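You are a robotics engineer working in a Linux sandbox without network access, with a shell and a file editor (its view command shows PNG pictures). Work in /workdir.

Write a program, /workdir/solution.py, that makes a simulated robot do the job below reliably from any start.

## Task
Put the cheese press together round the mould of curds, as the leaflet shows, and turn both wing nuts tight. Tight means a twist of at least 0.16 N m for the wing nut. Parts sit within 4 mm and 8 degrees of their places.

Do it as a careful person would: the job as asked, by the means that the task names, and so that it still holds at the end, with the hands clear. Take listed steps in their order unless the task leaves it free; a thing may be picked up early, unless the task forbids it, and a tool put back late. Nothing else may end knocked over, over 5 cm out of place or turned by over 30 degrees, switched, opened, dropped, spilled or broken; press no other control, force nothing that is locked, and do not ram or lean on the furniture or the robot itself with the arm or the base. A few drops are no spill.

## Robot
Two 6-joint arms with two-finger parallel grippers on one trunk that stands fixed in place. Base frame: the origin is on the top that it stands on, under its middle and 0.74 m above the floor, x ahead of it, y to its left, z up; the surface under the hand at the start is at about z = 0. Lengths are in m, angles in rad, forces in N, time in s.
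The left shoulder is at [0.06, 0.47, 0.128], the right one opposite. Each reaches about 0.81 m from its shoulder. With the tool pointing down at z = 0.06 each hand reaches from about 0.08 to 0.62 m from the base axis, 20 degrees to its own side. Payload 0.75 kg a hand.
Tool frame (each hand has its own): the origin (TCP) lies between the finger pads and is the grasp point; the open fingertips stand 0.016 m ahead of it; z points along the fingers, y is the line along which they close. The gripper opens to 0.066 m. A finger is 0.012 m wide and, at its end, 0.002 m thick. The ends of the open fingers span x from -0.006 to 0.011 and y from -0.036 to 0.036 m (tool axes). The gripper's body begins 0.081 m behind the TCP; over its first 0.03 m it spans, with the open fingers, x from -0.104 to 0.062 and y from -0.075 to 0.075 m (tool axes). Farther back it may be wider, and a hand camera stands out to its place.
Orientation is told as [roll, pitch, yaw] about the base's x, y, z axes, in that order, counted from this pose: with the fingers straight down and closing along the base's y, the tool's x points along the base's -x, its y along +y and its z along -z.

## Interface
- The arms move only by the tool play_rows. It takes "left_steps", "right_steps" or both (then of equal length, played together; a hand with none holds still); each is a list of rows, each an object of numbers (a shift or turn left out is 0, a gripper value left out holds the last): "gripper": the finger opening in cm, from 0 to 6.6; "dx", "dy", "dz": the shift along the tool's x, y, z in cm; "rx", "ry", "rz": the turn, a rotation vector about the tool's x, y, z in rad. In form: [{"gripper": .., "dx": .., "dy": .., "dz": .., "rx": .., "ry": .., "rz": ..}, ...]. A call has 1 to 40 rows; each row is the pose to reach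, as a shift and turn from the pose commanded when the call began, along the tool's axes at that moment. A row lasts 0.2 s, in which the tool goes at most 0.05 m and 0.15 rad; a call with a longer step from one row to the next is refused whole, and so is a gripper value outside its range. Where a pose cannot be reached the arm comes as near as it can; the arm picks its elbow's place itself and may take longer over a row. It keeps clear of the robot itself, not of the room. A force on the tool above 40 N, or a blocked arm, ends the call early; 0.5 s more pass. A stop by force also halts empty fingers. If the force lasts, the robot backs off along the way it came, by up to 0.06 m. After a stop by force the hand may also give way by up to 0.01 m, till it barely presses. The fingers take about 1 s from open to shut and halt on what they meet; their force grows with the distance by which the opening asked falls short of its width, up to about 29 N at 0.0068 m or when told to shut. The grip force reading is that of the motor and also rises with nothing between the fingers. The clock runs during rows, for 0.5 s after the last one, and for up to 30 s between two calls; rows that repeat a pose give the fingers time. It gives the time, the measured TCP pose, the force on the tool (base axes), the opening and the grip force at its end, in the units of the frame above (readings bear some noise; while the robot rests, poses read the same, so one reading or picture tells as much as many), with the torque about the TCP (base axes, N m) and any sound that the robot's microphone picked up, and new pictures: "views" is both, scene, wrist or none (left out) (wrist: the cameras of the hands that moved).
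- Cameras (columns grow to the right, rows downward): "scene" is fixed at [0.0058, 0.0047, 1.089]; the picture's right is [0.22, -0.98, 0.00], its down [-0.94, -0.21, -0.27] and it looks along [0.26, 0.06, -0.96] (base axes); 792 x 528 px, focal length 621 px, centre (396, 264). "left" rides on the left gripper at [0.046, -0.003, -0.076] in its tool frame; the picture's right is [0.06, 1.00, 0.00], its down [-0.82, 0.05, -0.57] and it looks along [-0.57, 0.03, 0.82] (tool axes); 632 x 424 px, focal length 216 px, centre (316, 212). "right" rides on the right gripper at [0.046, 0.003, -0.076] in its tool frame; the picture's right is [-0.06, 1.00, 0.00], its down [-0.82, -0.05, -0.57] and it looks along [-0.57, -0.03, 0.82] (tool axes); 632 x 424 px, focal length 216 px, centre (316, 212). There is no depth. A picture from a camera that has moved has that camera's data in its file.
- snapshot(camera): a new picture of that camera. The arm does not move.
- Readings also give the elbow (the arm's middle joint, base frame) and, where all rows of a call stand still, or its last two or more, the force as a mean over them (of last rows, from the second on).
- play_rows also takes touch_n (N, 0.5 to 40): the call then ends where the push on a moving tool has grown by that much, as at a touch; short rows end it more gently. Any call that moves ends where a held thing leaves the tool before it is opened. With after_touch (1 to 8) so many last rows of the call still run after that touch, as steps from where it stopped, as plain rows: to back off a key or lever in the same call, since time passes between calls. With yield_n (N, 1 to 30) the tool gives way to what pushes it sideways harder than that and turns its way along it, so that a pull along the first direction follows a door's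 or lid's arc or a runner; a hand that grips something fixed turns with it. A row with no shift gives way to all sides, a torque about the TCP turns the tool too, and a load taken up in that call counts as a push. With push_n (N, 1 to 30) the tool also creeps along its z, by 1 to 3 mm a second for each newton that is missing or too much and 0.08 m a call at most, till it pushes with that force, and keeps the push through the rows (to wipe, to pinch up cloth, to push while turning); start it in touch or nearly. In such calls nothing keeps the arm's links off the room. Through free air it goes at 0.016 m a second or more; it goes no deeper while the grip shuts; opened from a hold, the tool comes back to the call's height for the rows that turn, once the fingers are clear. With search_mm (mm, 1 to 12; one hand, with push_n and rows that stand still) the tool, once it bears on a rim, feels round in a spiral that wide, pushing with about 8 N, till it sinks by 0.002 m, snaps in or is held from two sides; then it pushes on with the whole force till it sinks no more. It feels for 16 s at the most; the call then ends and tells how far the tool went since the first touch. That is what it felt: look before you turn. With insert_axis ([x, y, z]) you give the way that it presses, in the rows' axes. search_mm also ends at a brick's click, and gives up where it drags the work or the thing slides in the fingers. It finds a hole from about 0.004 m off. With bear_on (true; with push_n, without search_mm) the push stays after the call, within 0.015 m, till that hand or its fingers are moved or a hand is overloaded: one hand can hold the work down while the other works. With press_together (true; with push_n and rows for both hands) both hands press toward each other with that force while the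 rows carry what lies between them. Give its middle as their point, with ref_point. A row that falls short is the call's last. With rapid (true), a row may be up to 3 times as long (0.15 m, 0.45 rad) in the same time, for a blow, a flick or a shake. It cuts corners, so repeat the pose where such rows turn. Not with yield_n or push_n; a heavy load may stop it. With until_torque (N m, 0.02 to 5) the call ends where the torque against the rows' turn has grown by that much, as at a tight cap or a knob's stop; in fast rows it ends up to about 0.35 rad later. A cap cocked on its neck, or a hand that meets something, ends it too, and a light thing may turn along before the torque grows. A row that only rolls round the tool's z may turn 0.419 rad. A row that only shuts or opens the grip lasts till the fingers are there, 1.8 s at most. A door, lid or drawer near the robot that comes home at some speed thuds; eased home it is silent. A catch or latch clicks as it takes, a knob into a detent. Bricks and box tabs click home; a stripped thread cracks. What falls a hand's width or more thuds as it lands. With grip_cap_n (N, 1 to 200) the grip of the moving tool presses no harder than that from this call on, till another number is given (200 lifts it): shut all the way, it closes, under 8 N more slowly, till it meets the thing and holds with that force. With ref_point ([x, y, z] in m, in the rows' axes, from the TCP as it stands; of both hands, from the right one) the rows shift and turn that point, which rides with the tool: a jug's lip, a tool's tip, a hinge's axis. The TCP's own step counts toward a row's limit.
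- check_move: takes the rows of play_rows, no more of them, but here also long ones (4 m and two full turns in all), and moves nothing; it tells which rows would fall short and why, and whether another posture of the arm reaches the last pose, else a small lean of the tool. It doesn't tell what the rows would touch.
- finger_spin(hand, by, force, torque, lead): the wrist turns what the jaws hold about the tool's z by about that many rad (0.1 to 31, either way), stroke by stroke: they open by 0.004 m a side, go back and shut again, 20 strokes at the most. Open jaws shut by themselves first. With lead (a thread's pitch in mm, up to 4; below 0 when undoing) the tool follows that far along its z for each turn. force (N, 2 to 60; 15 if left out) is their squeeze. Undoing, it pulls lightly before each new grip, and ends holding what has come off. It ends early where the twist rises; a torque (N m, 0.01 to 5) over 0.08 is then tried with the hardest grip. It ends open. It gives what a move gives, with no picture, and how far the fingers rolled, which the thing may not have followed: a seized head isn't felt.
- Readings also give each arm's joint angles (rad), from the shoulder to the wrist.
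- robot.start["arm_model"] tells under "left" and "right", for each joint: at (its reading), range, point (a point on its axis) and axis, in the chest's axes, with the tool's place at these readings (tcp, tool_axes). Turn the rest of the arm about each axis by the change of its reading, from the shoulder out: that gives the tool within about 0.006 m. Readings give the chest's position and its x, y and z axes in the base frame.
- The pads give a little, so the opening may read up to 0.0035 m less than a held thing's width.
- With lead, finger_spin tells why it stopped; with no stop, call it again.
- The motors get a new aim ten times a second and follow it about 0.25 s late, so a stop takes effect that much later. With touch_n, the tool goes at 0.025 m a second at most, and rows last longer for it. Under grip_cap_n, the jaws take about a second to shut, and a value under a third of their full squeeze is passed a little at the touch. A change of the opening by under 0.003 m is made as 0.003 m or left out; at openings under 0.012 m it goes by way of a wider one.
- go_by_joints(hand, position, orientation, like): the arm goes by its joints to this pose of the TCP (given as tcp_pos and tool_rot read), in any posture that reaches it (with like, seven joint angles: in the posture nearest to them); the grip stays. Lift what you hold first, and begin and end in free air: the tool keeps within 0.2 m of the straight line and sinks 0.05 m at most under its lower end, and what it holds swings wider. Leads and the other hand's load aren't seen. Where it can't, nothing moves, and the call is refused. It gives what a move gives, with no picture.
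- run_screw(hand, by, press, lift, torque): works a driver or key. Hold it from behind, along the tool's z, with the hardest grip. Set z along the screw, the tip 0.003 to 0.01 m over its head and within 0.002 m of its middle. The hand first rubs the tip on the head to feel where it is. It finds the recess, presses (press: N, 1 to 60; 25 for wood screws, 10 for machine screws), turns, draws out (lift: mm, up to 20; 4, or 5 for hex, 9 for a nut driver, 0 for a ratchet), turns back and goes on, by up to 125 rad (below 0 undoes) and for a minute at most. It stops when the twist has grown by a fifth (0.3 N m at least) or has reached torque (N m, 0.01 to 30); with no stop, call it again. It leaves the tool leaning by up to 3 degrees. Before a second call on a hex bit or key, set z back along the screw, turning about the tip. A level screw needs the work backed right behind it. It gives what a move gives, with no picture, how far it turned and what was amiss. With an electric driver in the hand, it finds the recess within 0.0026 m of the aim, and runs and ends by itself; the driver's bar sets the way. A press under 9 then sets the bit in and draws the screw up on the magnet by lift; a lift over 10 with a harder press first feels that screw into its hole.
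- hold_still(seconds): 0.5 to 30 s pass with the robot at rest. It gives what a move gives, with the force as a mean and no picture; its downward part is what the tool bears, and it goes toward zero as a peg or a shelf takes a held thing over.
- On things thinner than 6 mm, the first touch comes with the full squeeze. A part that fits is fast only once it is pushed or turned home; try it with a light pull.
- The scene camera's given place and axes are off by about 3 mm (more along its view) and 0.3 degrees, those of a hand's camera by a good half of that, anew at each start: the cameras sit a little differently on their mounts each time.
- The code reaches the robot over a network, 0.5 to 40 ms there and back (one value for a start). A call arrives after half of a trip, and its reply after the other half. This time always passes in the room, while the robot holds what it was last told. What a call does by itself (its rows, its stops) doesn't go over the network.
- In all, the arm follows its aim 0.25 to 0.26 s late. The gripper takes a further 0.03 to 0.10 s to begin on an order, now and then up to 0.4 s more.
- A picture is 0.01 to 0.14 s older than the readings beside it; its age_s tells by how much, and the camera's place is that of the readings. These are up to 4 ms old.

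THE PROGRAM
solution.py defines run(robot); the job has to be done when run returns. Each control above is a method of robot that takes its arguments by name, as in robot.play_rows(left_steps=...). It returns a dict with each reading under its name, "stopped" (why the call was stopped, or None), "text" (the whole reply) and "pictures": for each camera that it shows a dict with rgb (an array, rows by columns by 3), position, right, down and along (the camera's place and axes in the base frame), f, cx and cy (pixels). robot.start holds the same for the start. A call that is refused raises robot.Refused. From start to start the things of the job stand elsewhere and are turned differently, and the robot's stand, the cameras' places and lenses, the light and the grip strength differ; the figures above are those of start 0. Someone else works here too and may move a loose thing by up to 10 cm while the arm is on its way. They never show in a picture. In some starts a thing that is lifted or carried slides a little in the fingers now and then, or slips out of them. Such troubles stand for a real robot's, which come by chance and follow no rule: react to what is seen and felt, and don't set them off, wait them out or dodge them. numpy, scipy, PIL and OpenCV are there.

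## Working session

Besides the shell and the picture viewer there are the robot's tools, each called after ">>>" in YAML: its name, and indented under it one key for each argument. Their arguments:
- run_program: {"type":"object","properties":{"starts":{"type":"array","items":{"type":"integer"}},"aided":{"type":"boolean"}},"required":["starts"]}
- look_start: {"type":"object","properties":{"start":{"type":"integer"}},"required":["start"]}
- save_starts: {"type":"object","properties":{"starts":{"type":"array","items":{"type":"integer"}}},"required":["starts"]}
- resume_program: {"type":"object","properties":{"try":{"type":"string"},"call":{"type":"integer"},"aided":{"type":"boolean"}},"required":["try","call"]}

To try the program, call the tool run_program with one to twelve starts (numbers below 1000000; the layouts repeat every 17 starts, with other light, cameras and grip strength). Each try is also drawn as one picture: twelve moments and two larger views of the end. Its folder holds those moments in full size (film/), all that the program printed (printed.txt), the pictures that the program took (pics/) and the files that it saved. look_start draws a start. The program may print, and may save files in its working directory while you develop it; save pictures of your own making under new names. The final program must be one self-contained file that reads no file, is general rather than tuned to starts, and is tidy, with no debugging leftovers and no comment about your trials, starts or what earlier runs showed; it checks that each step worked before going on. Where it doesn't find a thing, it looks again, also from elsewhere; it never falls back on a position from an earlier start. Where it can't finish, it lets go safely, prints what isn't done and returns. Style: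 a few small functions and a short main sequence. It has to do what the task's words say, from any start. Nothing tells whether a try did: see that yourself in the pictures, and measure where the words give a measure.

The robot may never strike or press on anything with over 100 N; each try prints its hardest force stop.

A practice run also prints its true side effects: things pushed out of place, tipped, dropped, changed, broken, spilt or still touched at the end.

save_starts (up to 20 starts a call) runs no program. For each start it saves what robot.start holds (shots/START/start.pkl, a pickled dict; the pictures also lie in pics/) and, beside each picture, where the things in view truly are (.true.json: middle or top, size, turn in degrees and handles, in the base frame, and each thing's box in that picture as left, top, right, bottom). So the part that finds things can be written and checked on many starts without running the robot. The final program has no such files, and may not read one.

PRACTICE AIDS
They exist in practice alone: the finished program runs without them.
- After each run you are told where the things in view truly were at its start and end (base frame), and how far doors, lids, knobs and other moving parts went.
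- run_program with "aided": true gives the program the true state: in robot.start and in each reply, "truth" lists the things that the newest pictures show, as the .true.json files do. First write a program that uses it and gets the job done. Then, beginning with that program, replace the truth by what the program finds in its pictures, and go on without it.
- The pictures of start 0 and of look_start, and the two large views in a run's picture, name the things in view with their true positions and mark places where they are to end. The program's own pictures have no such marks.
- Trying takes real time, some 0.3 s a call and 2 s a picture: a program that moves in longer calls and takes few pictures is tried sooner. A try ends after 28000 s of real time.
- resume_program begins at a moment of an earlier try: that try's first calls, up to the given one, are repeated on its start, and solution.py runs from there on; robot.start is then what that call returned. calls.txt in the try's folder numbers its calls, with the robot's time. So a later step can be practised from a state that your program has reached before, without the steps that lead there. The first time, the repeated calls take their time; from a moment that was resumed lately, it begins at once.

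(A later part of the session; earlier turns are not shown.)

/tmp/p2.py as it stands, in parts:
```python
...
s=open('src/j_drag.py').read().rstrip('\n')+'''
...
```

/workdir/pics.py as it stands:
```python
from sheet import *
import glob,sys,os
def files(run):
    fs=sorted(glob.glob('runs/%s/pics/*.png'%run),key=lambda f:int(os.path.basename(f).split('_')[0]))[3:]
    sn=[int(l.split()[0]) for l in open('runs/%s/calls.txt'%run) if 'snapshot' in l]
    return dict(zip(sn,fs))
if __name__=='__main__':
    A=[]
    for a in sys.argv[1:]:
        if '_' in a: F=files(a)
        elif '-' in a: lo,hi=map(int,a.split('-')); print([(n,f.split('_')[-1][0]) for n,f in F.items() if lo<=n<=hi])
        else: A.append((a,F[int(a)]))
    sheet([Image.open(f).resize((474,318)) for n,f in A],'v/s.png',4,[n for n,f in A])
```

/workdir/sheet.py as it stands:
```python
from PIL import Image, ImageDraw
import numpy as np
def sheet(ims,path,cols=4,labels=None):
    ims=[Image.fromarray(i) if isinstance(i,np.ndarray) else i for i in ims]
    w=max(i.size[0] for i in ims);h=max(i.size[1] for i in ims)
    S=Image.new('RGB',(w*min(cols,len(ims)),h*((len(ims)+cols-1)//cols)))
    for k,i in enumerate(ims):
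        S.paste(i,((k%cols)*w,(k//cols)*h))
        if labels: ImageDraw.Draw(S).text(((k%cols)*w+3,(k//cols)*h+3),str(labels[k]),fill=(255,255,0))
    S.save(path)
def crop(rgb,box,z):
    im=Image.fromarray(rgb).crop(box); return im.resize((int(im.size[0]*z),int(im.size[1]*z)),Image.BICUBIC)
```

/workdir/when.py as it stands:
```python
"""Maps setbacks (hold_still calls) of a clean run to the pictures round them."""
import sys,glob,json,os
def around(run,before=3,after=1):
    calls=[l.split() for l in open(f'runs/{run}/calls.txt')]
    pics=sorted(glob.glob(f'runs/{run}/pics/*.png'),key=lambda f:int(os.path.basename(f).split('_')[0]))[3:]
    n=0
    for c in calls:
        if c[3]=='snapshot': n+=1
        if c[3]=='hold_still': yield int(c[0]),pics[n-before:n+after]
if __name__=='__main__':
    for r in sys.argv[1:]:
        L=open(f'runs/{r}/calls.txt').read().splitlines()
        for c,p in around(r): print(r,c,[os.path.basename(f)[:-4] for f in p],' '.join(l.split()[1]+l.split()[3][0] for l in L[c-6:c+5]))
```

View /workdir/v/s.png

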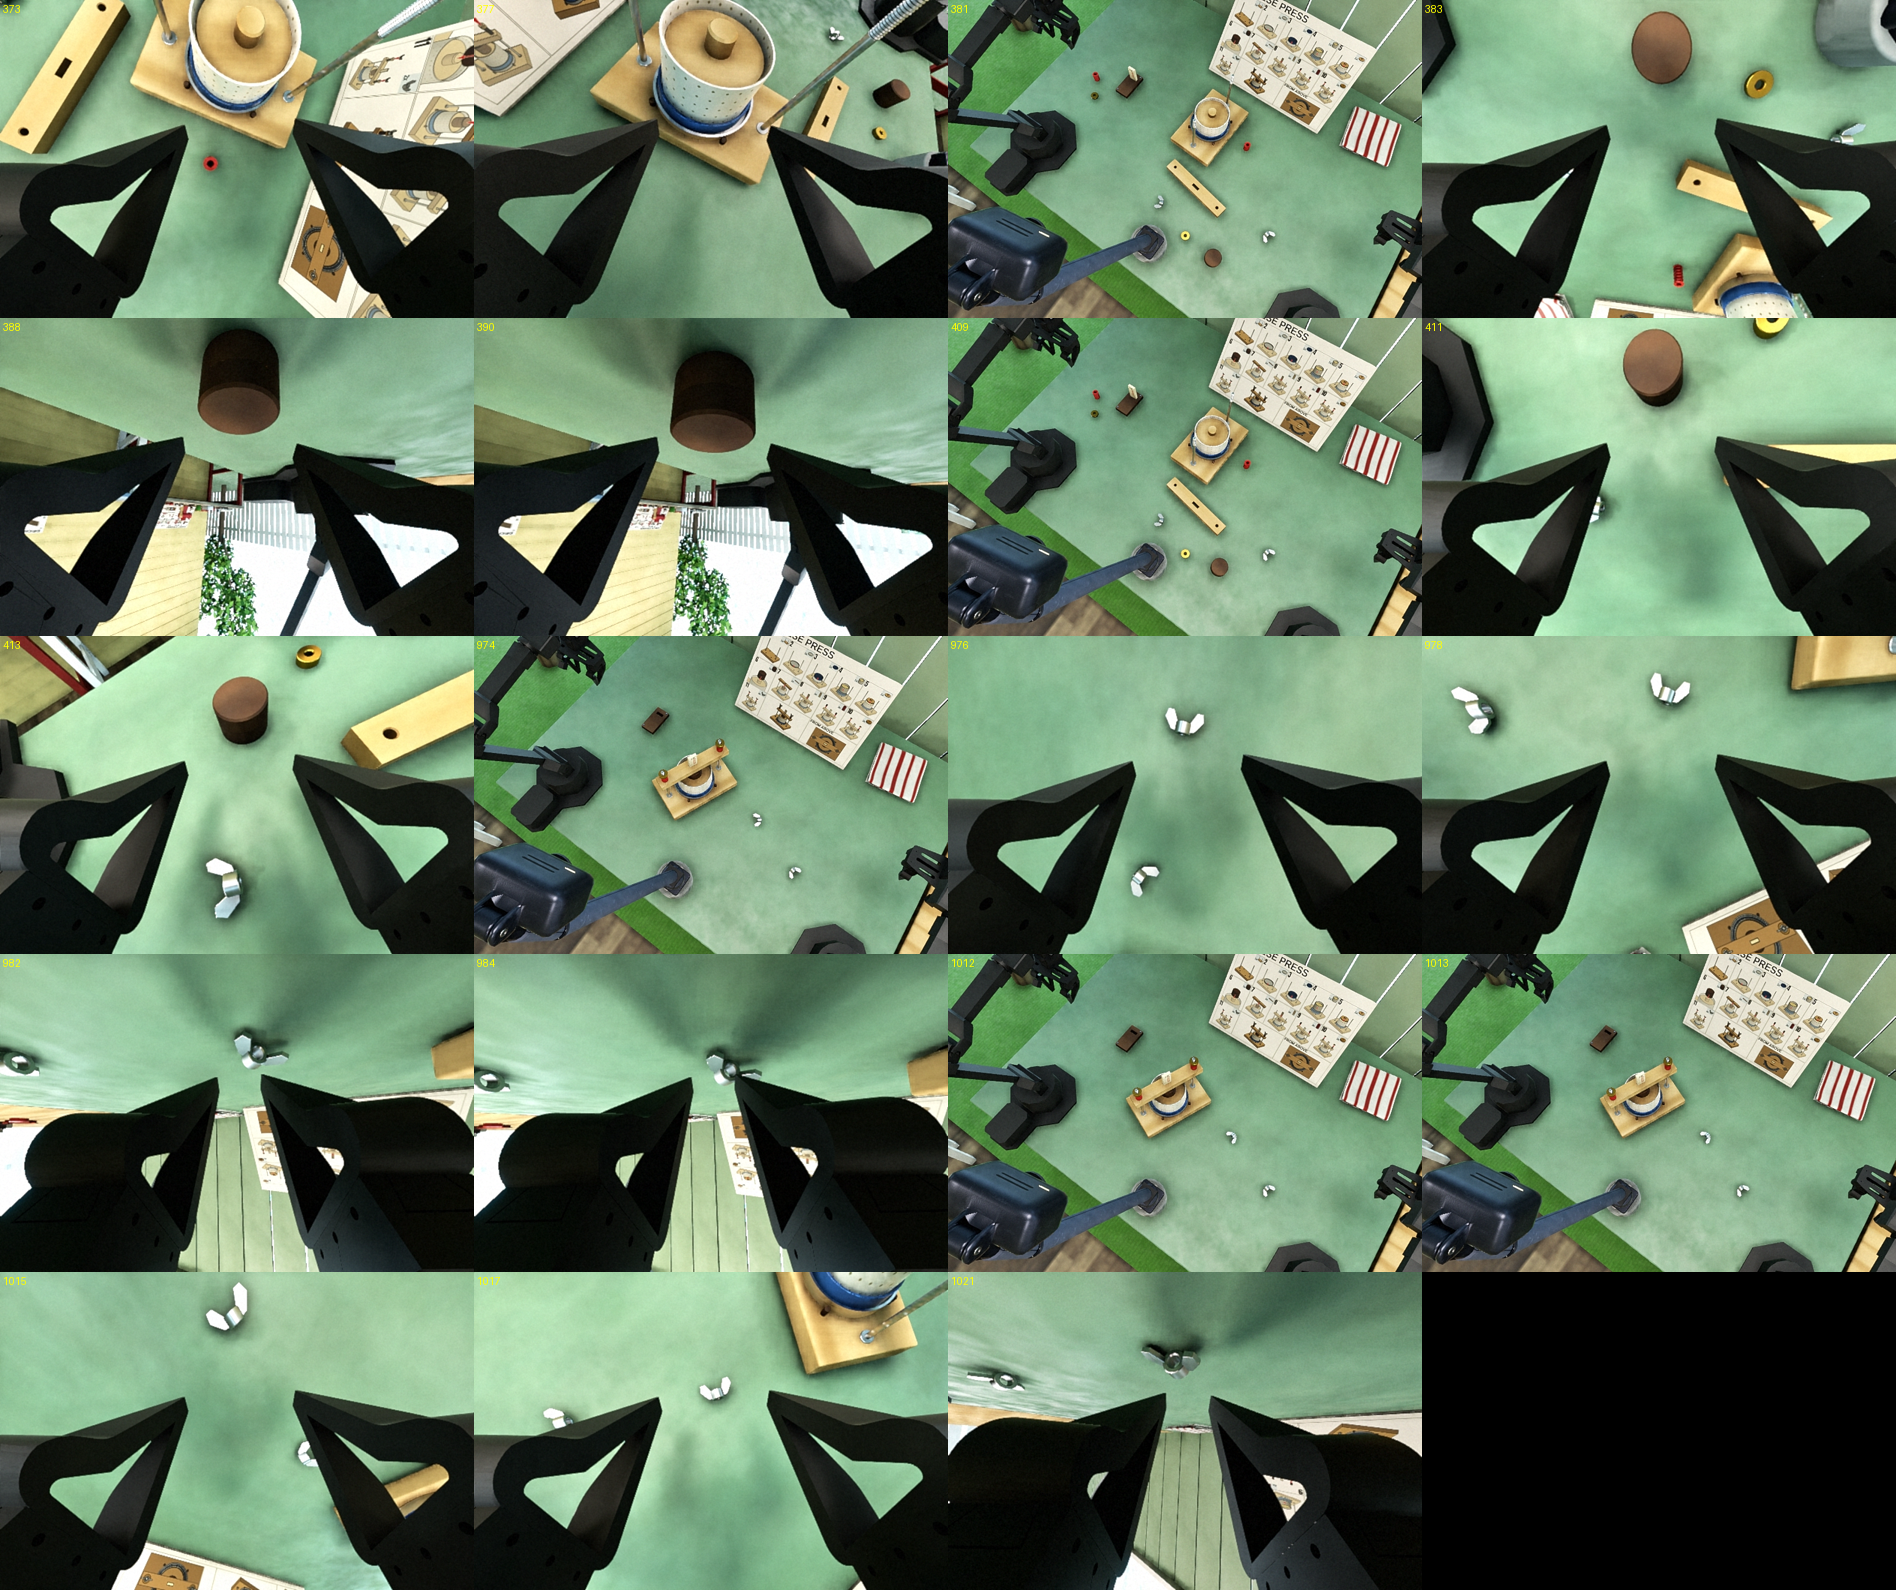

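>>> run_program:
  starts: [84,86,88,90,92,94,95,97,100,104,108,110]

```text
start 84: the program ran to its end; ended at 2795 s after 1736 calls; force stops 0; side effects: none; picture: runs/064_start84/film.png
truly, at the start (base frame, m): cheese press base middle [0.325, -0.003, 0.1], turned -91.0 degrees; drip tray middle [0.469, 0.219, 0.007], turned -78.0 degrees; draining dish middle [0.259, 0.192, 0.011], turned -96.0 degrees; curd mould middle [0.494, -0.042, 0.035], turned -14.0 degrees; wooden follower middle [0.442, -0.249, 0.015], turned -79.0 degrees; pusher block middle [0.218, -0.293, 0.017], turned 161.0 degrees; pressure bar middle [0.196, -0.007, 0.01], turned 94.0 degrees; pressure gauge middle [0.405, 0.325, 0.036], turned -90.0 degrees; press spring middle [0.135, 0.121, 0.015], turned -107.0 degrees; brass collar middle [0.156, 0.29, 0.004], turned -57.0 degrees; press spring middle [0.075, -0.056, 0.015], turned 171.0 degrees; brass collar middle [0.032, -0.276, 0.004], turned -58.0 degrees; wing nut middle [0.265, 0.324, 0.008], turned 130.0 degrees; wing nut middle [0.11, -0.107, 0.008], turned 115.0 degrees; leaflet middle [0.685, -0.054, 0.133], turned -92.0 degrees
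truly, at the end (base frame, m): cheese press base middle [0.326, -0.002, 0.1], turned -90.0 degrees; drip tray middle [0.326, -0.003, 0.037], turned -126.0 degrees; draining dish middle [0.326, -0.002, 0.044], turned -127.0 degrees; curd mould middle [0.327, -0.002, 0.073], turned -61.0 degrees; wooden follower middle [0.327, -0.003, 0.101], turned -52.0 degrees; pusher block middle [0.327, -0.003, 0.115], turned 85.0 degrees; pressure bar middle [0.327, -0.002, 0.142], turned 90.0 degrees; pressure gauge middle [0.327, -0.002, 0.166], turned -90.0 degrees; press spring middle [0.327, 0.086, 0.167], turned -9.0 degrees; brass collar middle [0.326, 0.086, 0.186], turned -180.0 degrees; brass collar middle [0.325, -0.09, 0.186], turned 136.0 degrees; wing nut middle [0.327, 0.086, 0.202], turned 133.0 degrees; wing nut middle [0.325, -0.09, 0.202], turned 78.0 degrees
Setback: the spring does not lie as it did
The press is put together and both wing nuts are tight.

start 86: the program ran to its end; ended at 3524 s after 1998 calls; force stops 0; side effects: none; picture: runs/064_start86/film.png
truly, at the start (base frame, m): cheese press base middle [0.486, -0.084, 0.1], turned 79.0 degrees; drip tray middle [0.457, 0.138, 0.007], turned 91.0 degrees; draining dish middle [0.276, 0.071, 0.011], turned -29.0 degrees; curd mould middle [0.284, -0.281, 0.035], turned -124.0 degrees; wooden follower middle [0.484, -0.296, 0.015], turned -120.0 degrees; pusher block middle [0.144, -0.302, 0.017], turned -39.0 degrees; pressure bar middle [0.229, -0.139, 0.01], turned -20.0 degrees; pressure gauge middle [0.405, 0.275, 0.036], turned -90.0 degrees; press spring middle [0.573, 0.28, 0.015], turned 46.0 degrees; brass collar middle [0.212, 0.283, 0.004], turned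 25.0 degrees; press spring middle [0.466, -0.459, 0.015], turned -92.0 degrees; brass collar middle [0.276, -0.396, 0.004], turned 17.0 degrees; wing nut middle [0.297, 0.212, 0.008], turned -168.0 degrees; wing nut middle [0.364, -0.391, 0.008], turned 64.0 degrees; leaflet middle [0.694, -0.07, 0.133], turned -90.0 degrees
truly, at the end (base frame, m): cheese press base middle [0.469, -0.086, 0.1], turned 84.0 degrees; drip tray middle [0.47, -0.087, 0.037], turned 28.0 degrees; draining dish middle [0.471, -0.088, 0.044], turned -45.0 degrees; curd mould middle [0.47, -0.088, 0.073], turned -45.0 degrees; wooden follower middle [0.47, -0.088, 0.101], turned -76.0 degrees; pusher block middle [0.471, -0.088, 0.115], turned 15.0 degrees; pressure bar middle [0.469, -0.087, 0.142], turned 84.0 degrees; pressure gauge middle [0.469, -0.087, 0.166], turned -97.0 degrees; press spring middle [0.48, 0.0, 0.167], turned 89.0 degrees; brass collar middle [0.479, 0.0, 0.186], turned 142.0 degrees; press spring middle [0.459, -0.174, 0.167], turned 23.0 degrees; brass collar middle [0.459, -0.174, 0.186], turned 144.0 degrees; wing nut middle [0.479, 0.001, 0.202], turned -93.0 degrees; wing nut middle [0.46, -0.174, 0.202], turned -95.0 degrees
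Setback: the right arm was stopped in row 4 (right hand): the held thing left the tool; the commanded pose is now the measured one
Setback: the nut does not lie as it did
The press is put together and both wing nuts are tight.

start 88: the program ran to its end; ended at 2854 s after 1818 calls; force stops 0; side effects: none; picture: runs/064_start88/film.png
truly, at the start (base frame, m): cheese press base middle [0.312, 0.038, 0.1], turned -179.0 degrees; drip tray middle [0.396, 0.199, 0.007], turned -98.0 degrees; draining dish middle [0.127, 0.29, 0.011], turned 20.0 degrees; curd mould middle [0.305, -0.336, 0.035], turned -154.0 degrees; wooden follower middle [0.467, -0.117, 0.015], turned 119.0 degrees; pusher block middle [0.006, -0.275, 0.017], turned -96.0 degrees; pressure bar middle [0.12, -0.053, 0.01], turned -99.0 degrees; pressure gauge middle [0.355, 0.325, 0.036], turned -90.0 degrees; press spring middle [0.292, 0.246, 0.015], turned 165.0 degrees; brass collar middle [0.088, 0.155, 0.004], turned 104.0 degrees; press spring middle [0.092, -0.286, 0.015], turned 3.0 degrees; brass collar middle [0.25, -0.088, 0.004], turned -62.0 degrees; wing nut middle [0.306, 0.4, 0.008], turned -176.0 degrees; wing nut middle [0.441, -0.283, 0.008], turned -44.0 degrees; leaflet middle [0.644, -0.02, 0.133], turned -90.0 degrees
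truly, at the end (base frame, m): cheese press base middle [0.309, 0.045, 0.1], turned -177.0 degrees; drip tray middle [0.308, 0.045, 0.037], turned -63.0 degrees; draining dish middle [0.308, 0.046, 0.044], turned 162.0 degrees; curd mould middle [0.308, 0.046, 0.073], turned 162.0 degrees; wooden follower middle [0.308, 0.046, 0.101], turned -121.0 degrees; pusher block middle [0.308, 0.045, 0.115], turned 60.0 degrees; pressure bar middle [0.308, 0.045, 0.142], turned 3.0 degrees; pressure gauge middle [0.309, 0.045, 0.166], turned -175.0 degrees; press spring middle [0.396, 0.051, 0.167], turned -125.0 degrees; brass collar middle [0.396, 0.05, 0.186], turned -158.0 degrees; press spring middle [0.22, 0.04, 0.167], turned -119.0 degrees; brass collar middle [0.22, 0.04, 0.186], turned -87.0 degrees; wing nut middle [0.221, 0.04, 0.202], turned -95.0 degrees; wing nut middle [0.397, 0.05, 0.202], turned -67.0 degrees; dairy towel middle [0.63, -0.42, 0.008], turned -82.0 degrees
Setback: the right arm was stopped in row 6 (right hand): the held thing left the tool; the commanded pose is now the measured one
The press is put together and both wing nuts are tight.

start 90: the program ran to its end; ended at 2996 s after 1827 calls; force stops 0; side effects: none; picture: runs/064_start90/film.png
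truly, at the start (base frame, m): cheese press base middle [0.268, 0.017, 0.1], turned -90.0 degrees; drip tray middle [0.551, 0.378, 0.007], turned 179.0 degrees; draining dish middle [0.169, 0.316, 0.011], turned 104.0 degrees; curd mould middle [0.282, -0.239, 0.035], turned 174.0 degrees; wooden follower middle [0.451, 0.049, 0.015], turned 95.0 degrees; pusher block middle [0.409, -0.203, 0.017], turned -161.0 degrees; pressure bar middle [0.114, 0.094, 0.01], turned 108.0 degrees; pressure gauge middle [0.355, 0.375, 0.036], turned -90.0 degrees; press spring middle [0.321, 0.202, 0.015], turned -83.0 degrees; brass collar middle [0.467, 0.137, 0.004], turned 171.0 degrees; press spring middle [0.025, -0.14, 0.015], turned -132.0 degrees; brass collar middle [0.123, -0.157, 0.004], turned -57.0 degrees; wing nut middle [0.378, 0.18, 0.008], turned -155.0 degrees; wing nut middle [0.212, -0.33, 0.008], turned 28.0 degrees; leaflet middle [0.636, -0.008, 0.133], turned -93.0 degrees; dairy towel middle [0.63, -0.37, 0.008], turned -82.0 degrees
truly, at the end (base frame, m): cheese press base middle [0.266, 0.017, 0.1], turned -90.0 degrees; drip tray middle [0.267, 0.016, 0.037], turned 153.0 degrees; draining dish middle [0.268, 0.016, 0.044], turned 4.0 degrees; curd mould middle [0.267, 0.017, 0.073], turned -127.0 degrees; wooden follower middle [0.268, 0.016, 0.101], turned 95.0 degrees; pusher block middle [0.267, 0.016, 0.115], turned -144.0 degrees; pressure bar middle [0.266, 0.017, 0.142], turned 90.0 degrees; pressure gauge middle [0.265, 0.017, 0.166], turned -90.0 degrees; press spring middle [0.265, 0.105, 0.167], turned -77.0 degrees; brass collar middle [0.265, 0.105, 0.186], turned 164.0 degrees; press spring middle [0.266, -0.071, 0.167], turned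 -121.0 degrees; brass collar middle [0.266, -0.071, 0.186], turned -124.0 degrees; wing nut middle [0.266, 0.105, 0.202], turned -59.0 degrees; wing nut middle [0.266, -0.071, 0.202], turned 162.0 degrees
Setback: the follower does not lie as it did
The press is put together and both wing nuts are tight.

start 92: the program ran to its end; ended at 2886 s after 1709 calls; force stops 0; side effects: none; picture: runs/064_start92/film.png
truly, at the start (base frame, m): cheese press base middle [0.346, -0.06, 0.1], turned -92.0 degrees; drip tray middle [0.462, 0.14, 0.007], turned 84.0 degrees; draining dish middle [0.284, 0.168, 0.011], turned -72.0 degrees; curd mould middle [0.509, -0.079, 0.035], turned -53.0 degrees; wooden follower middle [0.278, -0.515, 0.015], turned -51.0 degrees; pusher block middle [0.4, -0.347, 0.017], turned -29.0 degrees; pressure bar middle [0.161, -0.158, 0.01], turned 51.0 degrees; pressure gauge middle [0.405, 0.275, 0.036], turned -90.0 degrees; press spring middle [0.145, 0.298, 0.015], turned -56.0 degrees; brass collar middle [0.149, 0.159, 0.004], turned 143.0 degrees; press spring middle [0.335, -0.229, 0.015], turned -109.0 degrees; brass collar middle [0.217, -0.31, 0.004], turned 177.0 degrees; wing nut middle [0.536, 0.264, 0.008], turned -31.0 degrees; wing nut middle [0.295, -0.393, 0.008], turned 125.0 degrees; leaflet middle [0.695, -0.062, 0.133], turned -90.0 degrees
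truly, at the end (base frame, m): cheese press base middle [0.355, -0.036, 0.1], turned -95.0 degrees; drip tray middle [0.356, -0.036, 0.037], turned 63.0 degrees; draining dish middle [0.356, -0.038, 0.044], turned -163.0 degrees; curd mould middle [0.356, -0.037, 0.073], turned -43.0 degrees; wooden follower middle [0.356, -0.036, 0.101], turned 4.0 degrees; pusher block middle [0.356, -0.036, 0.115], turned 11.0 degrees; pressure bar middle [0.356, -0.035, 0.142], turned 85.0 degrees; pressure gauge middle [0.356, -0.035, 0.166], turned -95.0 degrees; press spring middle [0.363, 0.052, 0.167], turned 161.0 degrees; brass collar middle [0.363, 0.052, 0.186], turned 65.0 degrees; brass collar middle [0.348, -0.123, 0.186], turned 175.0 degrees; wing nut middle [0.362, 0.052, 0.202], turned -61.0 degrees; wing nut middle [0.348, -0.124, 0.202], turned -101.0 degrees
The press is put together and both wing nuts are tight.

start 94: the program ran to its end; ended at 3146 s after 1943 calls; force stops 0; side effects: none; picture: runs/064_start94/film.png
truly, at the start (base frame, m): cheese press base middle [0.436, -0.061, 0.1], turned 12.0 degrees; drip tray middle [0.384, 0.138, 0.007], turned 45.0 degrees; draining dish middle [0.149, 0.072, 0.011], turned -69.0 degrees; curd mould middle [0.076, -0.185, 0.035], turned 90.0 degrees; wooden follower middle [0.498, -0.26, 0.015], turned 162.0 degrees; pusher block middle [0.323, -0.512, 0.017], turned 144.0 degrees; pressure bar middle [0.263, -0.162, 0.01], turned -95.0 degrees; pressure gauge middle [0.405, 0.275, 0.036], turned -90.0 degrees; press spring middle [0.185, 0.296, 0.015], turned -139.0 degrees; brass collar middle [0.298, 0.364, 0.004], turned 84.0 degrees; press spring middle [0.385, -0.311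, 0.015], turned 90.0 degrees; brass collar middle [0.247, -0.374, 0.004], turned -123.0 degrees; wing nut middle [0.449, 0.294, 0.008], turned -122.0 degrees; wing nut middle [0.181, -0.335, 0.008], turned 17.0 degrees; leaflet middle [0.689, -0.103, 0.133], turned -88.0 degrees
truly, at the end (base frame, m): cheese press base middle [0.418, -0.08, 0.1], turned -5.0 degrees; drip tray middle [0.418, -0.08, 0.037], turned 131.0 degrees; draining dish middle [0.417, -0.08, 0.044], turned -131.0 degrees; curd mould middle [0.417, -0.08, 0.073], turned -19.0 degrees; wooden follower middle [0.416, -0.08, 0.101], turned 146.0 degrees; pusher block middle [0.416, -0.08, 0.115], turned -119.0 degrees; pressure bar middle [0.417, -0.079, 0.142], turned 175.0 degrees; pressure gauge middle [0.417, -0.08, 0.166], turned 175.0 degrees; press spring middle [0.504, -0.087, 0.167], turned 107.0 degrees; brass collar middle [0.329, -0.072, 0.186], turned 112.0 degrees; brass collar middle [0.505, -0.086, 0.186], turned 47.0 degrees; wing nut middle [0.505, -0.086, 0.202], turned -149.0 degrees; wing nut middle [0.33, -0.073, 0.202], turned -135.0 degrees
Setback: the spring is not in the fingers as it should be
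Setback: the left arm was stopped in row 4 (left hand): the held thing left the tool; the commanded pose is now the measured one
Setback: the collar does not lie as it did
The press is put together and both wing nuts are tight.

start 95: the program ran to its end; ended at 2961 s after 1778 calls; force stops 0; side effects: none; picture: runs/064_start95/film.png
truly, at the start (base frame, m): cheese press base middle [0.392, 0.048, 0.1], turned -4.0 degrees; drip tray middle [0.438, 0.239, 0.007], turned 7.0 degrees; draining dish middle [0.244, 0.268, 0.011], turned -84.0 degrees; curd mould middle [0.34, -0.224, 0.035], turned 151.0 degrees; wooden follower middle [0.491, -0.192, 0.015], turned -114.0 degrees; pusher block middle [0.469, -0.383, 0.017], turned -162.0 degrees; pressure bar middle [0.195, 0.027, 0.01], turned -86.0 degrees; pressure gauge middle [0.405, 0.375, 0.036], turned -90.0 degrees; press spring middle [0.277, 0.368, 0.015], turned 50.0 degrees; brass collar middle [0.471, 0.432, 0.004], turned 80.0 degrees; press spring middle [0.385, -0.119, 0.015], turned 14.0 degrees; brass collar middle [0.171, -0.377, 0.004], turned 8.0 degrees; wing nut middle [0.086, 0.246, 0.008], turned -106.0 degrees; wing nut middle [0.092, -0.225, 0.008], turned -100.0 degrees; leaflet middle [0.67, 0.046, 0.133], turned -90.0 degrees
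truly, at the end (base frame, m): cheese press base middle [0.375, 0.048, 0.1], turned -3.0 degrees; drip tray middle [0.376, 0.048, 0.037], turned 35.0 degrees; draining dish middle [0.376, 0.048, 0.044], turned 0.0 degrees; curd mould middle [0.375, 0.048, 0.073], turned 104.0 degrees; wooden follower middle [0.374, 0.048, 0.101], turned -115.0 degrees; pusher block middle [0.374, 0.049, 0.115], turned -12.0 degrees; pressure bar middle [0.374, 0.048, 0.142], turned -3.0 degrees; pressure gauge middle [0.374, 0.048, 0.166], turned 177.0 degrees; press spring middle [0.462, 0.044, 0.167], turned 125.0 degrees; brass collar middle [0.462, 0.044, 0.186], turned 115.0 degrees; press spring middle [0.286, 0.052, 0.167], turned -21.0 degrees; brass collar middle [0.288, 0.051, 0.186], turned -88.0 degrees; wing nut middle [0.287, 0.052, 0.202], turned -38.0 degrees; wing nut middle [0.463, 0.044, 0.202], turned -34.0 degrees
The press is put together and both wing nuts are tight.

start 97: the program ran to its end; ended at 2968 s after 1767 calls; force stops 0; side effects: none; picture: runs/064_start97/film.png
truly, at the start (base frame, m): cheese press base middle [0.415, 0.077, 0.1], turned 175.0 degrees; drip tray middle [0.461, 0.294, 0.007], turned 41.0 degrees; draining dish middle [0.288, 0.29, 0.011], turned -86.0 degrees; curd mould middle [0.211, -0.146, 0.035], turned -2.0 degrees; wooden follower middle [0.429, -0.089, 0.015], turned 19.0 degrees; pusher block middle [0.422, -0.354, 0.017], turned -40.0 degrees; pressure bar middle [0.202, 0.09, 0.01], turned 74.0 degrees; pressure gauge middle [0.405, 0.425, 0.036], turned -90.0 degrees; press spring middle [0.199, 0.304, 0.015], turned 99.0 degrees; brass collar middle [0.263, 0.445, 0.004], turned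 -142.0 degrees; press spring middle [0.073, -0.135, 0.015], turned -155.0 degrees; brass collar middle [0.074, 0.028, 0.004], turned -8.0 degrees; wing nut middle [0.434, 0.546, 0.008], turned 28.0 degrees; wing nut middle [0.152, -0.274, 0.008], turned -59.0 degrees; leaflet middle [0.686, 0.067, 0.133], turned -89.0 degrees
truly, at the end (base frame, m): cheese press base middle [0.386, 0.067, 0.1], turned 179.0 degrees; drip tray middle [0.387, 0.067, 0.037], turned 53.0 degrees; draining dish middle [0.387, 0.067, 0.044], turned 7.0 degrees; curd mould middle [0.387, 0.068, 0.073], turned -1.0 degrees; wooden follower middle [0.386, 0.068, 0.101], turned 4.0 degrees; pusher block middle [0.386, 0.069, 0.115], turned -41.0 degrees; pressure bar middle [0.385, 0.067, 0.142], turned -1.0 degrees; pressure gauge middle [0.385, 0.068, 0.166], turned 0.0 degrees; brass collar middle [0.297, 0.069, 0.186], turned 56.0 degrees; press spring middle [0.473, 0.066, 0.167], turned -53.0 degrees; brass collar middle [0.473, 0.066, 0.186], turned 119.0 degrees; wing nut middle [0.474, 0.065, 0.202], turned 149.0 degrees; wing nut middle [0.298, 0.068, 0.202], turned 128.0 degrees
The press is put together and both wing nuts are tight.

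start 100: the program ran to its end; ended at 2927 s after 1874 calls; force stops 0; side effects: none; picture: runs/064_start100/film.png
truly, at the start (base frame, m): cheese press base middle [0.379, 0.015, 0.1], turned -95.0 degrees; drip tray middle [0.548, 0.365, 0.007], turned 155.0 degrees; draining dish middle [0.245, 0.245, 0.011], turned 2.0 degrees; curd mould middle [0.262, -0.251, 0.035], turned -100.0 degrees; wooden follower middle [0.418, -0.179, 0.015], turned -81.0 degrees; pusher block middle [0.383, -0.299, 0.017], turned -168.0 degrees; pressure bar middle [0.168, 0.002, 0.01], turned 107.0 degrees; pressure gauge middle [0.405, 0.375, 0.036], turned -90.0 degrees; press spring middle [0.332, 0.432, 0.015], turned 24.0 degrees; brass collar middle [0.363, 0.195, 0.004], turned -82.0 degrees; press spring middle [0.069, -0.132, 0.015], turned -52.0 degrees; brass collar middle [0.486, -0.391, 0.004], turned -27.0 degrees; wing nut middle [0.499, 0.181, 0.008], turned 160.0 degrees; wing nut middle [0.076, -0.072, 0.008], turned 63.0 degrees; leaflet middle [0.658, 0.027, 0.133], turned -91.0 degrees
truly, at the end (base frame, m): cheese press base middle [0.379, 0.008, 0.1], turned -91.0 degrees; drip tray middle [0.379, 0.007, 0.037], turned -174.0 degrees; draining dish middle [0.378, 0.007, 0.044], turned -75.0 degrees; curd mould middle [0.379, 0.008, 0.073], turned -24.0 degrees; wooden follower middle [0.378, 0.008, 0.101], turned -84.0 degrees; pusher block middle [0.378, 0.009, 0.115], turned -141.0 degrees; pressure bar middle [0.379, 0.008, 0.142], turned 89.0 degrees; pressure gauge middle [0.379, 0.009, 0.166], turned -91.0 degrees; press spring middle [0.38, 0.096, 0.167], turned -101.0 degrees; brass collar middle [0.38,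 0.096, 0.186], turned -121.0 degrees; press spring middle [0.378, -0.08, 0.167], turned -148.0 degrees; brass collar middle [0.377, -0.08, 0.186], turned 19.0 degrees; wing nut middle [0.38, 0.096, 0.202], turned 120.0 degrees; wing nut middle [0.377, -0.08, 0.202], turned -161.0 degrees
The press is put together and both wing nuts are tight.

start 104: the program ran to its end; ended at 2571 s after 1136 calls; force stops 0; side effects: none; picture: runs/064_start104/film.png
truly, at the start (base frame, m): cheese press base middle [0.311, -0.083, 0.1], turned -89.0 degrees; drip tray middle [0.375, 0.163, 0.007], turned -90.0 degrees; draining dish middle [0.202, 0.143, 0.011], turned -75.0 degrees; curd mould middle [0.114, -0.304, 0.035], turned -169.0 degrees; wooden follower middle [0.271, -0.285, 0.015], turned -60.0 degrees; pusher block middle [0.458, -0.127, 0.017], turned -49.0 degrees; pressure bar middle [0.179, -0.066, 0.01], turned 78.0 degrees; pressure gauge middle [0.355, 0.275, 0.036], turned -90.0 degrees; press spring middle [0.418, 0.034, 0.015], turned 34.0 degrees; brass collar middle [0.214, 0.339, 0.004], turned -116.0 degrees; press spring middle [0.411, -0.255, 0.015], turned 88.0 degrees; brass collar middle [0.399, -0.388, 0.004], turned 93.0 degrees; wing nut middle [0.481, 0.003, 0.008], turned -139.0 degrees; wing nut middle [0.241, -0.435, 0.008], turned -110.0 degrees; leaflet middle [0.625, -0.062, 0.133], turned -91.0 degrees; dairy towel middle [0.63, -0.47, 0.008], turned -82.0 degrees
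truly, at the end (base frame, m): cheese press base middle [0.297, -0.03, 0.1], turned -86.0 degrees; drip tray middle [0.297, -0.031, 0.037], turned -127.0 degrees; draining dish middle [0.298, -0.03, 0.044], turned -105.0 degrees; curd mould middle [0.298, -0.029, 0.073], turned -76.0 degrees; wooden follower middle [0.298, -0.029, 0.101], turned -41.0 degrees; pusher block middle [0.297, -0.029, 0.115], turned 12.0 degrees; pressure bar middle [0.297, -0.03, 0.142], turned 94.0 degrees; pressure gauge middle [0.297, -0.03, 0.166], turned -85.0 degrees; press spring middle [0.29, 0.058, 0.167], turned 91.0 degrees; brass collar middle [0.29, 0.058, 0.186], turned -9.0 degrees; brass collar middle [0.303, -0.117, 0.186], turned 126.0 degrees; wing nut middle [0.29, 0.058, 0.209], turned 164.0 degrees; wing nut middle [0.468, -0.285, 0.011], turned -93.0 degrees; dairy towel middle [0.63, -0.47, 0.008], turned -82.0 degrees
Setback: the nut does not lie as it did
Setback: no way is found to bring the nut to its place
Setback: no way is found to bring the nut to its place
Setback: no way is found to bring the nut to its place
Setback: no way is found to bring the nut to its place
Setback: no way is found to bring the nut to its place
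Setback: no way is found to bring the nut to its place
Setback: no way is found to bring the nut to its place
Setback: no way is found to bring the nut to its place
Setback: no way is found to bring the nut to its place
Not done: start the wing nuts, centre the mould, tighten the wing nuts, leave the press where it stood

start 108: the program ran to its end; ended at 2854 s after 1738 calls; force stops 0; side effects: none; picture: runs/064_start108/film.png
truly, at the start (base frame, m): cheese press base middle [0.405, -0.042, 0.1], turned -3.0 degrees; drip tray middle [0.446, 0.144, 0.007], turned -52.0 degrees; draining dish middle [0.22, 0.145, 0.011], turned -2.0 degrees; curd mould middle [0.337, -0.2, 0.035], turned -89.0 degrees; wooden follower middle [0.427, -0.446, 0.015], turned 134.0 degrees; pusher block middle [0.051, -0.217, 0.017], turned 46.0 degrees; pressure bar middle [0.215, -0.07, 0.01], turned -90.0 degrees; pressure gauge middle [0.405, 0.275, 0.036], turned -90.0 degrees; press spring middle [0.543, 0.334, 0.015], turned -22.0 degrees; brass collar middle [0.205, 0.316, 0.004], turned -131.0 degrees; press spring middle [0.449, -0.242, 0.015], turned 157.0 degrees; brass collar middle [0.121, -0.151, 0.004], turned -29.0 degrees; wing nut middle [0.012, 0.128, 0.008], turned 139.0 degrees; wing nut middle [0.258, 0.016, 0.008], turned 104.0 degrees; leaflet middle [0.678, -0.068, 0.133], turned -88.0 degrees
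truly, at the end (base frame, m): cheese press base middle [0.403, -0.064, 0.1], turned 10.0 degrees; drip tray middle [0.403, -0.063, 0.037], turned 1.0 degrees; draining dish middle [0.403, -0.064, 0.044], turned -21.0 degrees; curd mould middle [0.402, -0.065, 0.073], turned -124.0 degrees; wooden follower middle [0.402, -0.064, 0.101], turned 161.0 degrees; pusher block middle [0.402, -0.065, 0.115], turned -78.0 degrees; pressure bar middle [0.402, -0.064, 0.142], turned -170.0 degrees; pressure gauge middle [0.402, -0.065, 0.166], turned -170.0 degrees; press spring middle [0.316, -0.08, 0.167], turned 3.0 degrees; brass collar middle [0.316, -0.079, 0.186], turned -36.0 degrees; press spring middle [0.489, -0.049, 0.167], turned 105.0 degrees; brass collar middle [0.489, -0.049, 0.186], turned -140.0 degrees; wing nut middle [0.49, -0.048, 0.202], turned -149.0 degrees; wing nut middle [0.316, -0.079, 0.202], turned 11.0 degrees
The press is put together and both wing nuts are tight.

start 110: the program ran to its end; ended at 3831 s after 2041 calls; force stops 0; side effects: none; picture: runs/064_start110/film.png
truly, at the start (base frame, m): cheese press base middle [0.326, -0.056, 0.1], turned 171.0 degrees; drip tray middle [0.449, 0.13, 0.007], turned -104.0 degrees; draining dish middle [0.282, 0.133, 0.011], turned -72.0 degrees; curd mould middle [0.281, -0.317, 0.035], turned -81.0 degrees; wooden follower middle [0.427, -0.238, 0.015], turned 2.0 degrees; pusher block middle [0.08, -0.286, 0.017], turned 102.0 degrees; pressure bar middle [0.162, -0.075, 0.01], turned -91.0 degrees; pressure gauge middle [0.355, 0.275, 0.036], turned -90.0 degrees; press spring middle [0.089, 0.231, 0.015], turned -39.0 degrees; brass collar middle [0.1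, 0.275, 0.004], turned -11.0 degrees; press spring middle [0.372, -0.468, 0.015], turned 125.0 degrees; brass collar middle [0.083, -0.04, 0.004], turned -153.0 degrees; wing nut middle [0.174, 0.113, 0.008], turned 139.0 degrees; wing nut middle [0.186, -0.42, 0.008], turned 12.0 degrees; leaflet middle [0.644, -0.071, 0.133], turned -89.0 degrees; dairy towel middle [0.63, -0.47, 0.008], turned -82.0 degrees
truly, at the end (base frame, m): cheese press base middle [0.282, -0.085, 0.1], turned 148.0 degrees; drip tray middle [0.282, -0.085, 0.037], turned -123.0 degrees; draining dish middle [0.283, -0.086, 0.044], turned -18.0 degrees; curd mould middle [0.284, -0.086, 0.073], turned -175.0 degrees; wooden follower middle [0.283, -0.085, 0.101], turned -32.0 degrees; pusher block middle [0.283, -0.084, 0.115], turned 39.0 degrees; pressure bar middle [0.282, -0.085, 0.142], turned 148.0 degrees; pressure gauge middle [0.282, -0.085, 0.166], turned 148.0 degrees; brass collar middle [0.207, -0.038, 0.186], turned 110.0 degrees; press spring middle [0.356, -0.132, 0.167], turned -140.0 degrees; brass collar middle [0.356, -0.132, 0.186], turned 27.0 degrees; wing nut middle [0.208, -0.038, 0.202], turned -125.0 degrees; wing nut middle [0.511, -0.23, 0.011], turned 162.0 degrees; dairy towel middle [0.63, -0.47, 0.008], turned -82.0 degrees
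Setback: a wing nut does not show where it should be
Setback: a wing nut does not show where it should be
Setback: a wing nut does not show where it should be
Setback: a wing nut does not show where it should be
Setback: a wing nut does not show where it should be
Setback: a wing nut does not show where it should be
Setback: a wing nut does not show where it should be
Setback: a wing nut does not show where it should be
Setback: the wing nut is not in the fingers as it should be
Setback: a wing nut does not show where it should be
Not done: tighten the wing nuts, leave the press where it stood
```

```bash
cd /workdir && cmp solution.py clean_063.py; python when.py 064_start104 | cut -c1-110; python when.py 064_start110 | cut -c1-110; python - <<'E'
from pics import *
for r,lo in (('064_start104',880),('064_start110',1050)):
    F=files(r); print(r,' '.join('%d%s'%(n,f.split('_')[-1][0]) for n,f in F.items() if n>=lo))
E
cat src/i_nuts.py
```

```text
064_start104 1077 ['1127_scene', '1129_right', '1133_right', '1140_scene'] 2153.3s 2167.0p 2167.0c 2170.2p 217
064_start104 1088 ['1140_scene', '1141_scene', '1143_right', '1146_scene'] 2180.0s 2183.5s 2189.3p 2189.3s 220
064_start104 1094 ['1146_scene', '1147_scene', '1149_right', '1152_scene'] 2227.8s 2228.0s 2233.6p 2233.6s 224
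064_start104 1100 ['1152_scene', '1153_scene', '1155_right', '1158_scene'] 2270.8s 2271.1s 2276.5p 2276.5s 228
064_start104 1106 ['1158_scene', '1159_scene', '1161_right', '1164_scene'] 2312.2s 2312.4s 2318.8p 2318.8s 233
064_start104 1112 ['1164_scene', '1165_scene', '1167_right', '1170_scene'] 2354.5s 2354.7s 2359.9p 2359.9s 237
064_start104 1118 ['1170_scene', '1171_scene', '1173_right', '1176_scene'] 2395.3s 2395.6s 2401.5p 2401.6s 241
064_start104 1124 ['1176_scene', '1177_scene', '1179_right', '1182_scene'] 2439.5s 2439.8s 2445.5p 2445.6s 245
064_start104 1130 ['1182_scene', '1183_scene', '1185_right', '1188_scene'] 2482.4s 2482.7s 2487.9p 2487.9s 250
064_start104 1136 ['1188_scene', '1189_scene', '1191_right'] 2527.4s 2527.6s 2533.4p 2533.4s 2546.8p 2571.0h
064_start110 1551 ['1596_scene', '1598_right', '1608_right', '1615_scene'] 3195.9p 3196.6p 3197.3p 3198.1p 319
064_start110 1698 ['1743_scene', '1745_right', '1755_right', '1762_scene'] 3346.5p 3347.2p 3347.9p 3348.7p 334
064_start110 1737 ['1775_right', '1792_scene', '1794_right', '1801_scene'] 3392.8p 3398.7p 3398.7s 3404.1p 340
064_start110 1778 ['1814_right', '1833_scene', '1835_right', '1842_scene'] 3450.2p 3456.2p 3456.2s 3461.4p 346
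064_start110 1823 ['1870_scene', '1872_right', '1880_right', '1887_scene'] 3520.0p 3520.7p 3521.4p 3522.1p 352
064_start110 1860 ['1899_right', '1915_scene', '1917_right', '1924_scene'] 3565.8p 3571.8p 3571.8s 3576.2p 357
064_start110 1895 ['1936_right', '1950_scene', '1952_right', '1959_scene'] 3617.6p 3623.6p 3623.6s 3627.7p 362
064_start110 1929 ['1971_right', '1984_scene', '1986_right', '1993_scene'] 3668.4p 3674.4p 3674.4s 3678.5p 367
064_start110 1989 ['2030_scene', '2032_right', '2042_right', '2053_scene'] 3747.8s 3749.9p 3750.7p 3752.0p 375
064_start110 2036 ['2082_scene', '2084_right', '2093_right'] 3816.1p 3816.8p 3817.5p 3818.2p 3818.2s 3820.7h 3
064_start104 881l 885l 887l 923s 925r 928l 932l 934l 949l 952l 954r 959r 987s 989r 993r 995r 1024s 1026r 1030r 1032r 1070s 1072r 1076r 1083s 1084s 1086r 1089s 1090s 1092r 1095s 1096s 1098r 1101s 1102s 1104r 1107s 1108s 1110r 1113s 1114s 1116r 1119s 1120s 1122r 1125s 1126s 1128r 1131s 1132s 1134r
064_start110 1059s 1061r 1064l 1066l 1068s 1070r 1072r 1074s 1076r 1079l 1083l 1085l 1119s 1121r 1124l 1129r 1131r 1169s 1171r 1173r 1177r 1179r 1193r 1196r 1199l 1201l 1242s 1244r 1248r 1250r 1286s 1288r 1292r 1294r 1311r 1313r 1316l 1320l 1359s 1362r 1364l 1368s 1369s 1371r 1381r 1404r 1424r 1445r 1468r 1493r 1516r 1538s 1540r 1550r 1557s 1558s 1560r 1570r 1592r 1612r 1637r 1660r 1685s 1687r 1697r 1704s 1705s 1707r 1717r 1734s 1736r 1743s 1744s 1746r 1756r 1775s 1777r 1784s 1785s 1787r 1796r 1812s 1814r 1822r 1829s 1830s 1832r 1841r 1857s 1859r 1866s 1867s 1869r 1878r 1892s 1894r 1901s 1902s 1904r 1913r 1926s 1928r 1935s 1936s 1939r 1950r 1972s 1974r 1984r 1995s 1996s 1998r 2008r 2024s 2026r 2035r
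# ---------------------------------------------------------------- turning the wing nuts

ON_ROD = np.array([0.7 * MM, 0.7 * MM, 1.5 * MM, 0.3 * DEG, 0.3 * DEG, 6 * DEG])
PITCH, LOWEST = 1.25 * MM, 190.3 * MM
WIDE, ROLL_END = 0.056, 1.6
TIGHT = 0.27  # N m over the wrist's friction: the 0.16 N m asked for, and a margin for the reading's scatter


def over_nut(arm, nut):
    """The hand pose that takes a nut by its hub from above, with the wrist wound back."""
    hands = [nut.T @ twist @ GRIPS["nut"][0].T for twist in turns("nut")]
    return min(hands, key=lambda T: abs(arm.solve(T)[5] - (ROLL_END - np.pi + 0.4)))


def see_nut(room, arm, nut):
    """Finds the press, and how a nut is turned on it, by a look from the hand over that nut."""
    view = press_view(room, arm, nut, 0)
    if not view:
        raise Setback("the press does not show where it should be")
    others = room.things(nut)
    fits = [locate(view, nut.shape, moved(nut.T, spin=Z * yaw * DEG), ON_ROD, 0, others) for yaw in range(-90, 90, 10)]
    fit = max(fits, key=lambda fit: fit.support)
    note("nut", arm, view, nut, fit, level=2)
    if fit.support < 0.45:
        raise Setback("a wing nut does not show where it should be")
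    nut.seat = moved(nut.seat, spin=Z * change(nut.T, fit.T)[5])
    room.move_base(room.base.T)


def stroke(room, arm, nut):
    """Turns a nut on by about half a turn, or till it is tight; tells whether it is."""
    arm.roll(arm.solve(over_nut(arm, nut))[5])
    arm.settle(over_nut(arm, nut), 0.7 * MM)
    arm.set_gap(0.0)
    check_grip(arm, HUB, "wing nut")
    start, twist = arm.q[5], 0
    while arm.aim[5] < ROLL_END and twist < TIGHT:
        arm.roll(arm.aim[5] + (0.26 if twist < 0.07 else 0.08))
        arm.twists.append(abs(arm.torque[2]))
        twist = arm.twists[-1] - np.median(arm.twists)
    turned = arm.q[5] - start
    nut.seat = moved(nut.seat, -Z * min(PITCH * turned / (2 * np.pi), nut.seat[2, 3] - LOWEST), -Z * turned)
    room.move_base(room.base.T)
    say("   z %.1f gap %.1f" % (nut.T[2, 3] * 1e3, arm.gap * 1e3), np.array(arm.twists[-8:]), arm.force.round(), level=1 + (twist < 0.1))
    arm.relax()
    arm.set_gap(WIDE)
    return twist >= TIGHT


def turn_nut(room, nut, strokes):
    """Turns a nut on by that many strokes at most; tells whether it is tight."""
    look_round(room)
    arm = min(room.arms, key=lambda arm: norm((arm.shoulder - nut.T[:3, 3])[:2]))
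    room.travel(arm, moved(over_nut(arm, nut), Z * 0.027), WIDE)
    see_nut(room, arm, nut)
    arm.settle(moved(over_nut(arm, nut), Z * 0.02), 1.5 * MM)
    arm.sink(over_nut(arm, nut), 3 * MM)
    for _ in range(strokes):
        see_nut(room, arm, nut)
        say("      true", np.round(true_rel(room, nut), 0) if true_rel(room, nut) is not None else None, "base", mm(change(room.home, room.base.T))[[0, 1, 5]].round(1), true_stack(room), level=2)
        if tight := stroke(room, arm, nut):
            break
    arm.go(moved(arm.hand, Z * 0.027), 0.01)
    return tight


def tighten(room):
    """Turns both nuts down by turns, so that the bar stays level, and then tries each once more."""
    nuts = [part for part in room.fitted() if part.kind == "nut"]
    slide_press(room, out_of_reach, 0.027)
    for strokes in (7, 12, 3):
        tight = [turn_nut(room, nut, strokes) for nut in nuts]
        checkpoint(room, "round")
    if not all(tight):
        raise Setback("the wing nuts do not come tight")
```

```bash
cd /workdir && python pics.py 064_start110 1311 1313 1316 1320 1359 1362 1364 1368 1371 1516 1538 1540 1550 1557 1560 1685 064_start104 1024 1070 1072 1076 && python - <<'E'
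from PIL import Image
im=Image.open('/workdir/v/s.png'); print(im.size)
E
```

```text
(1896, 1590)
```

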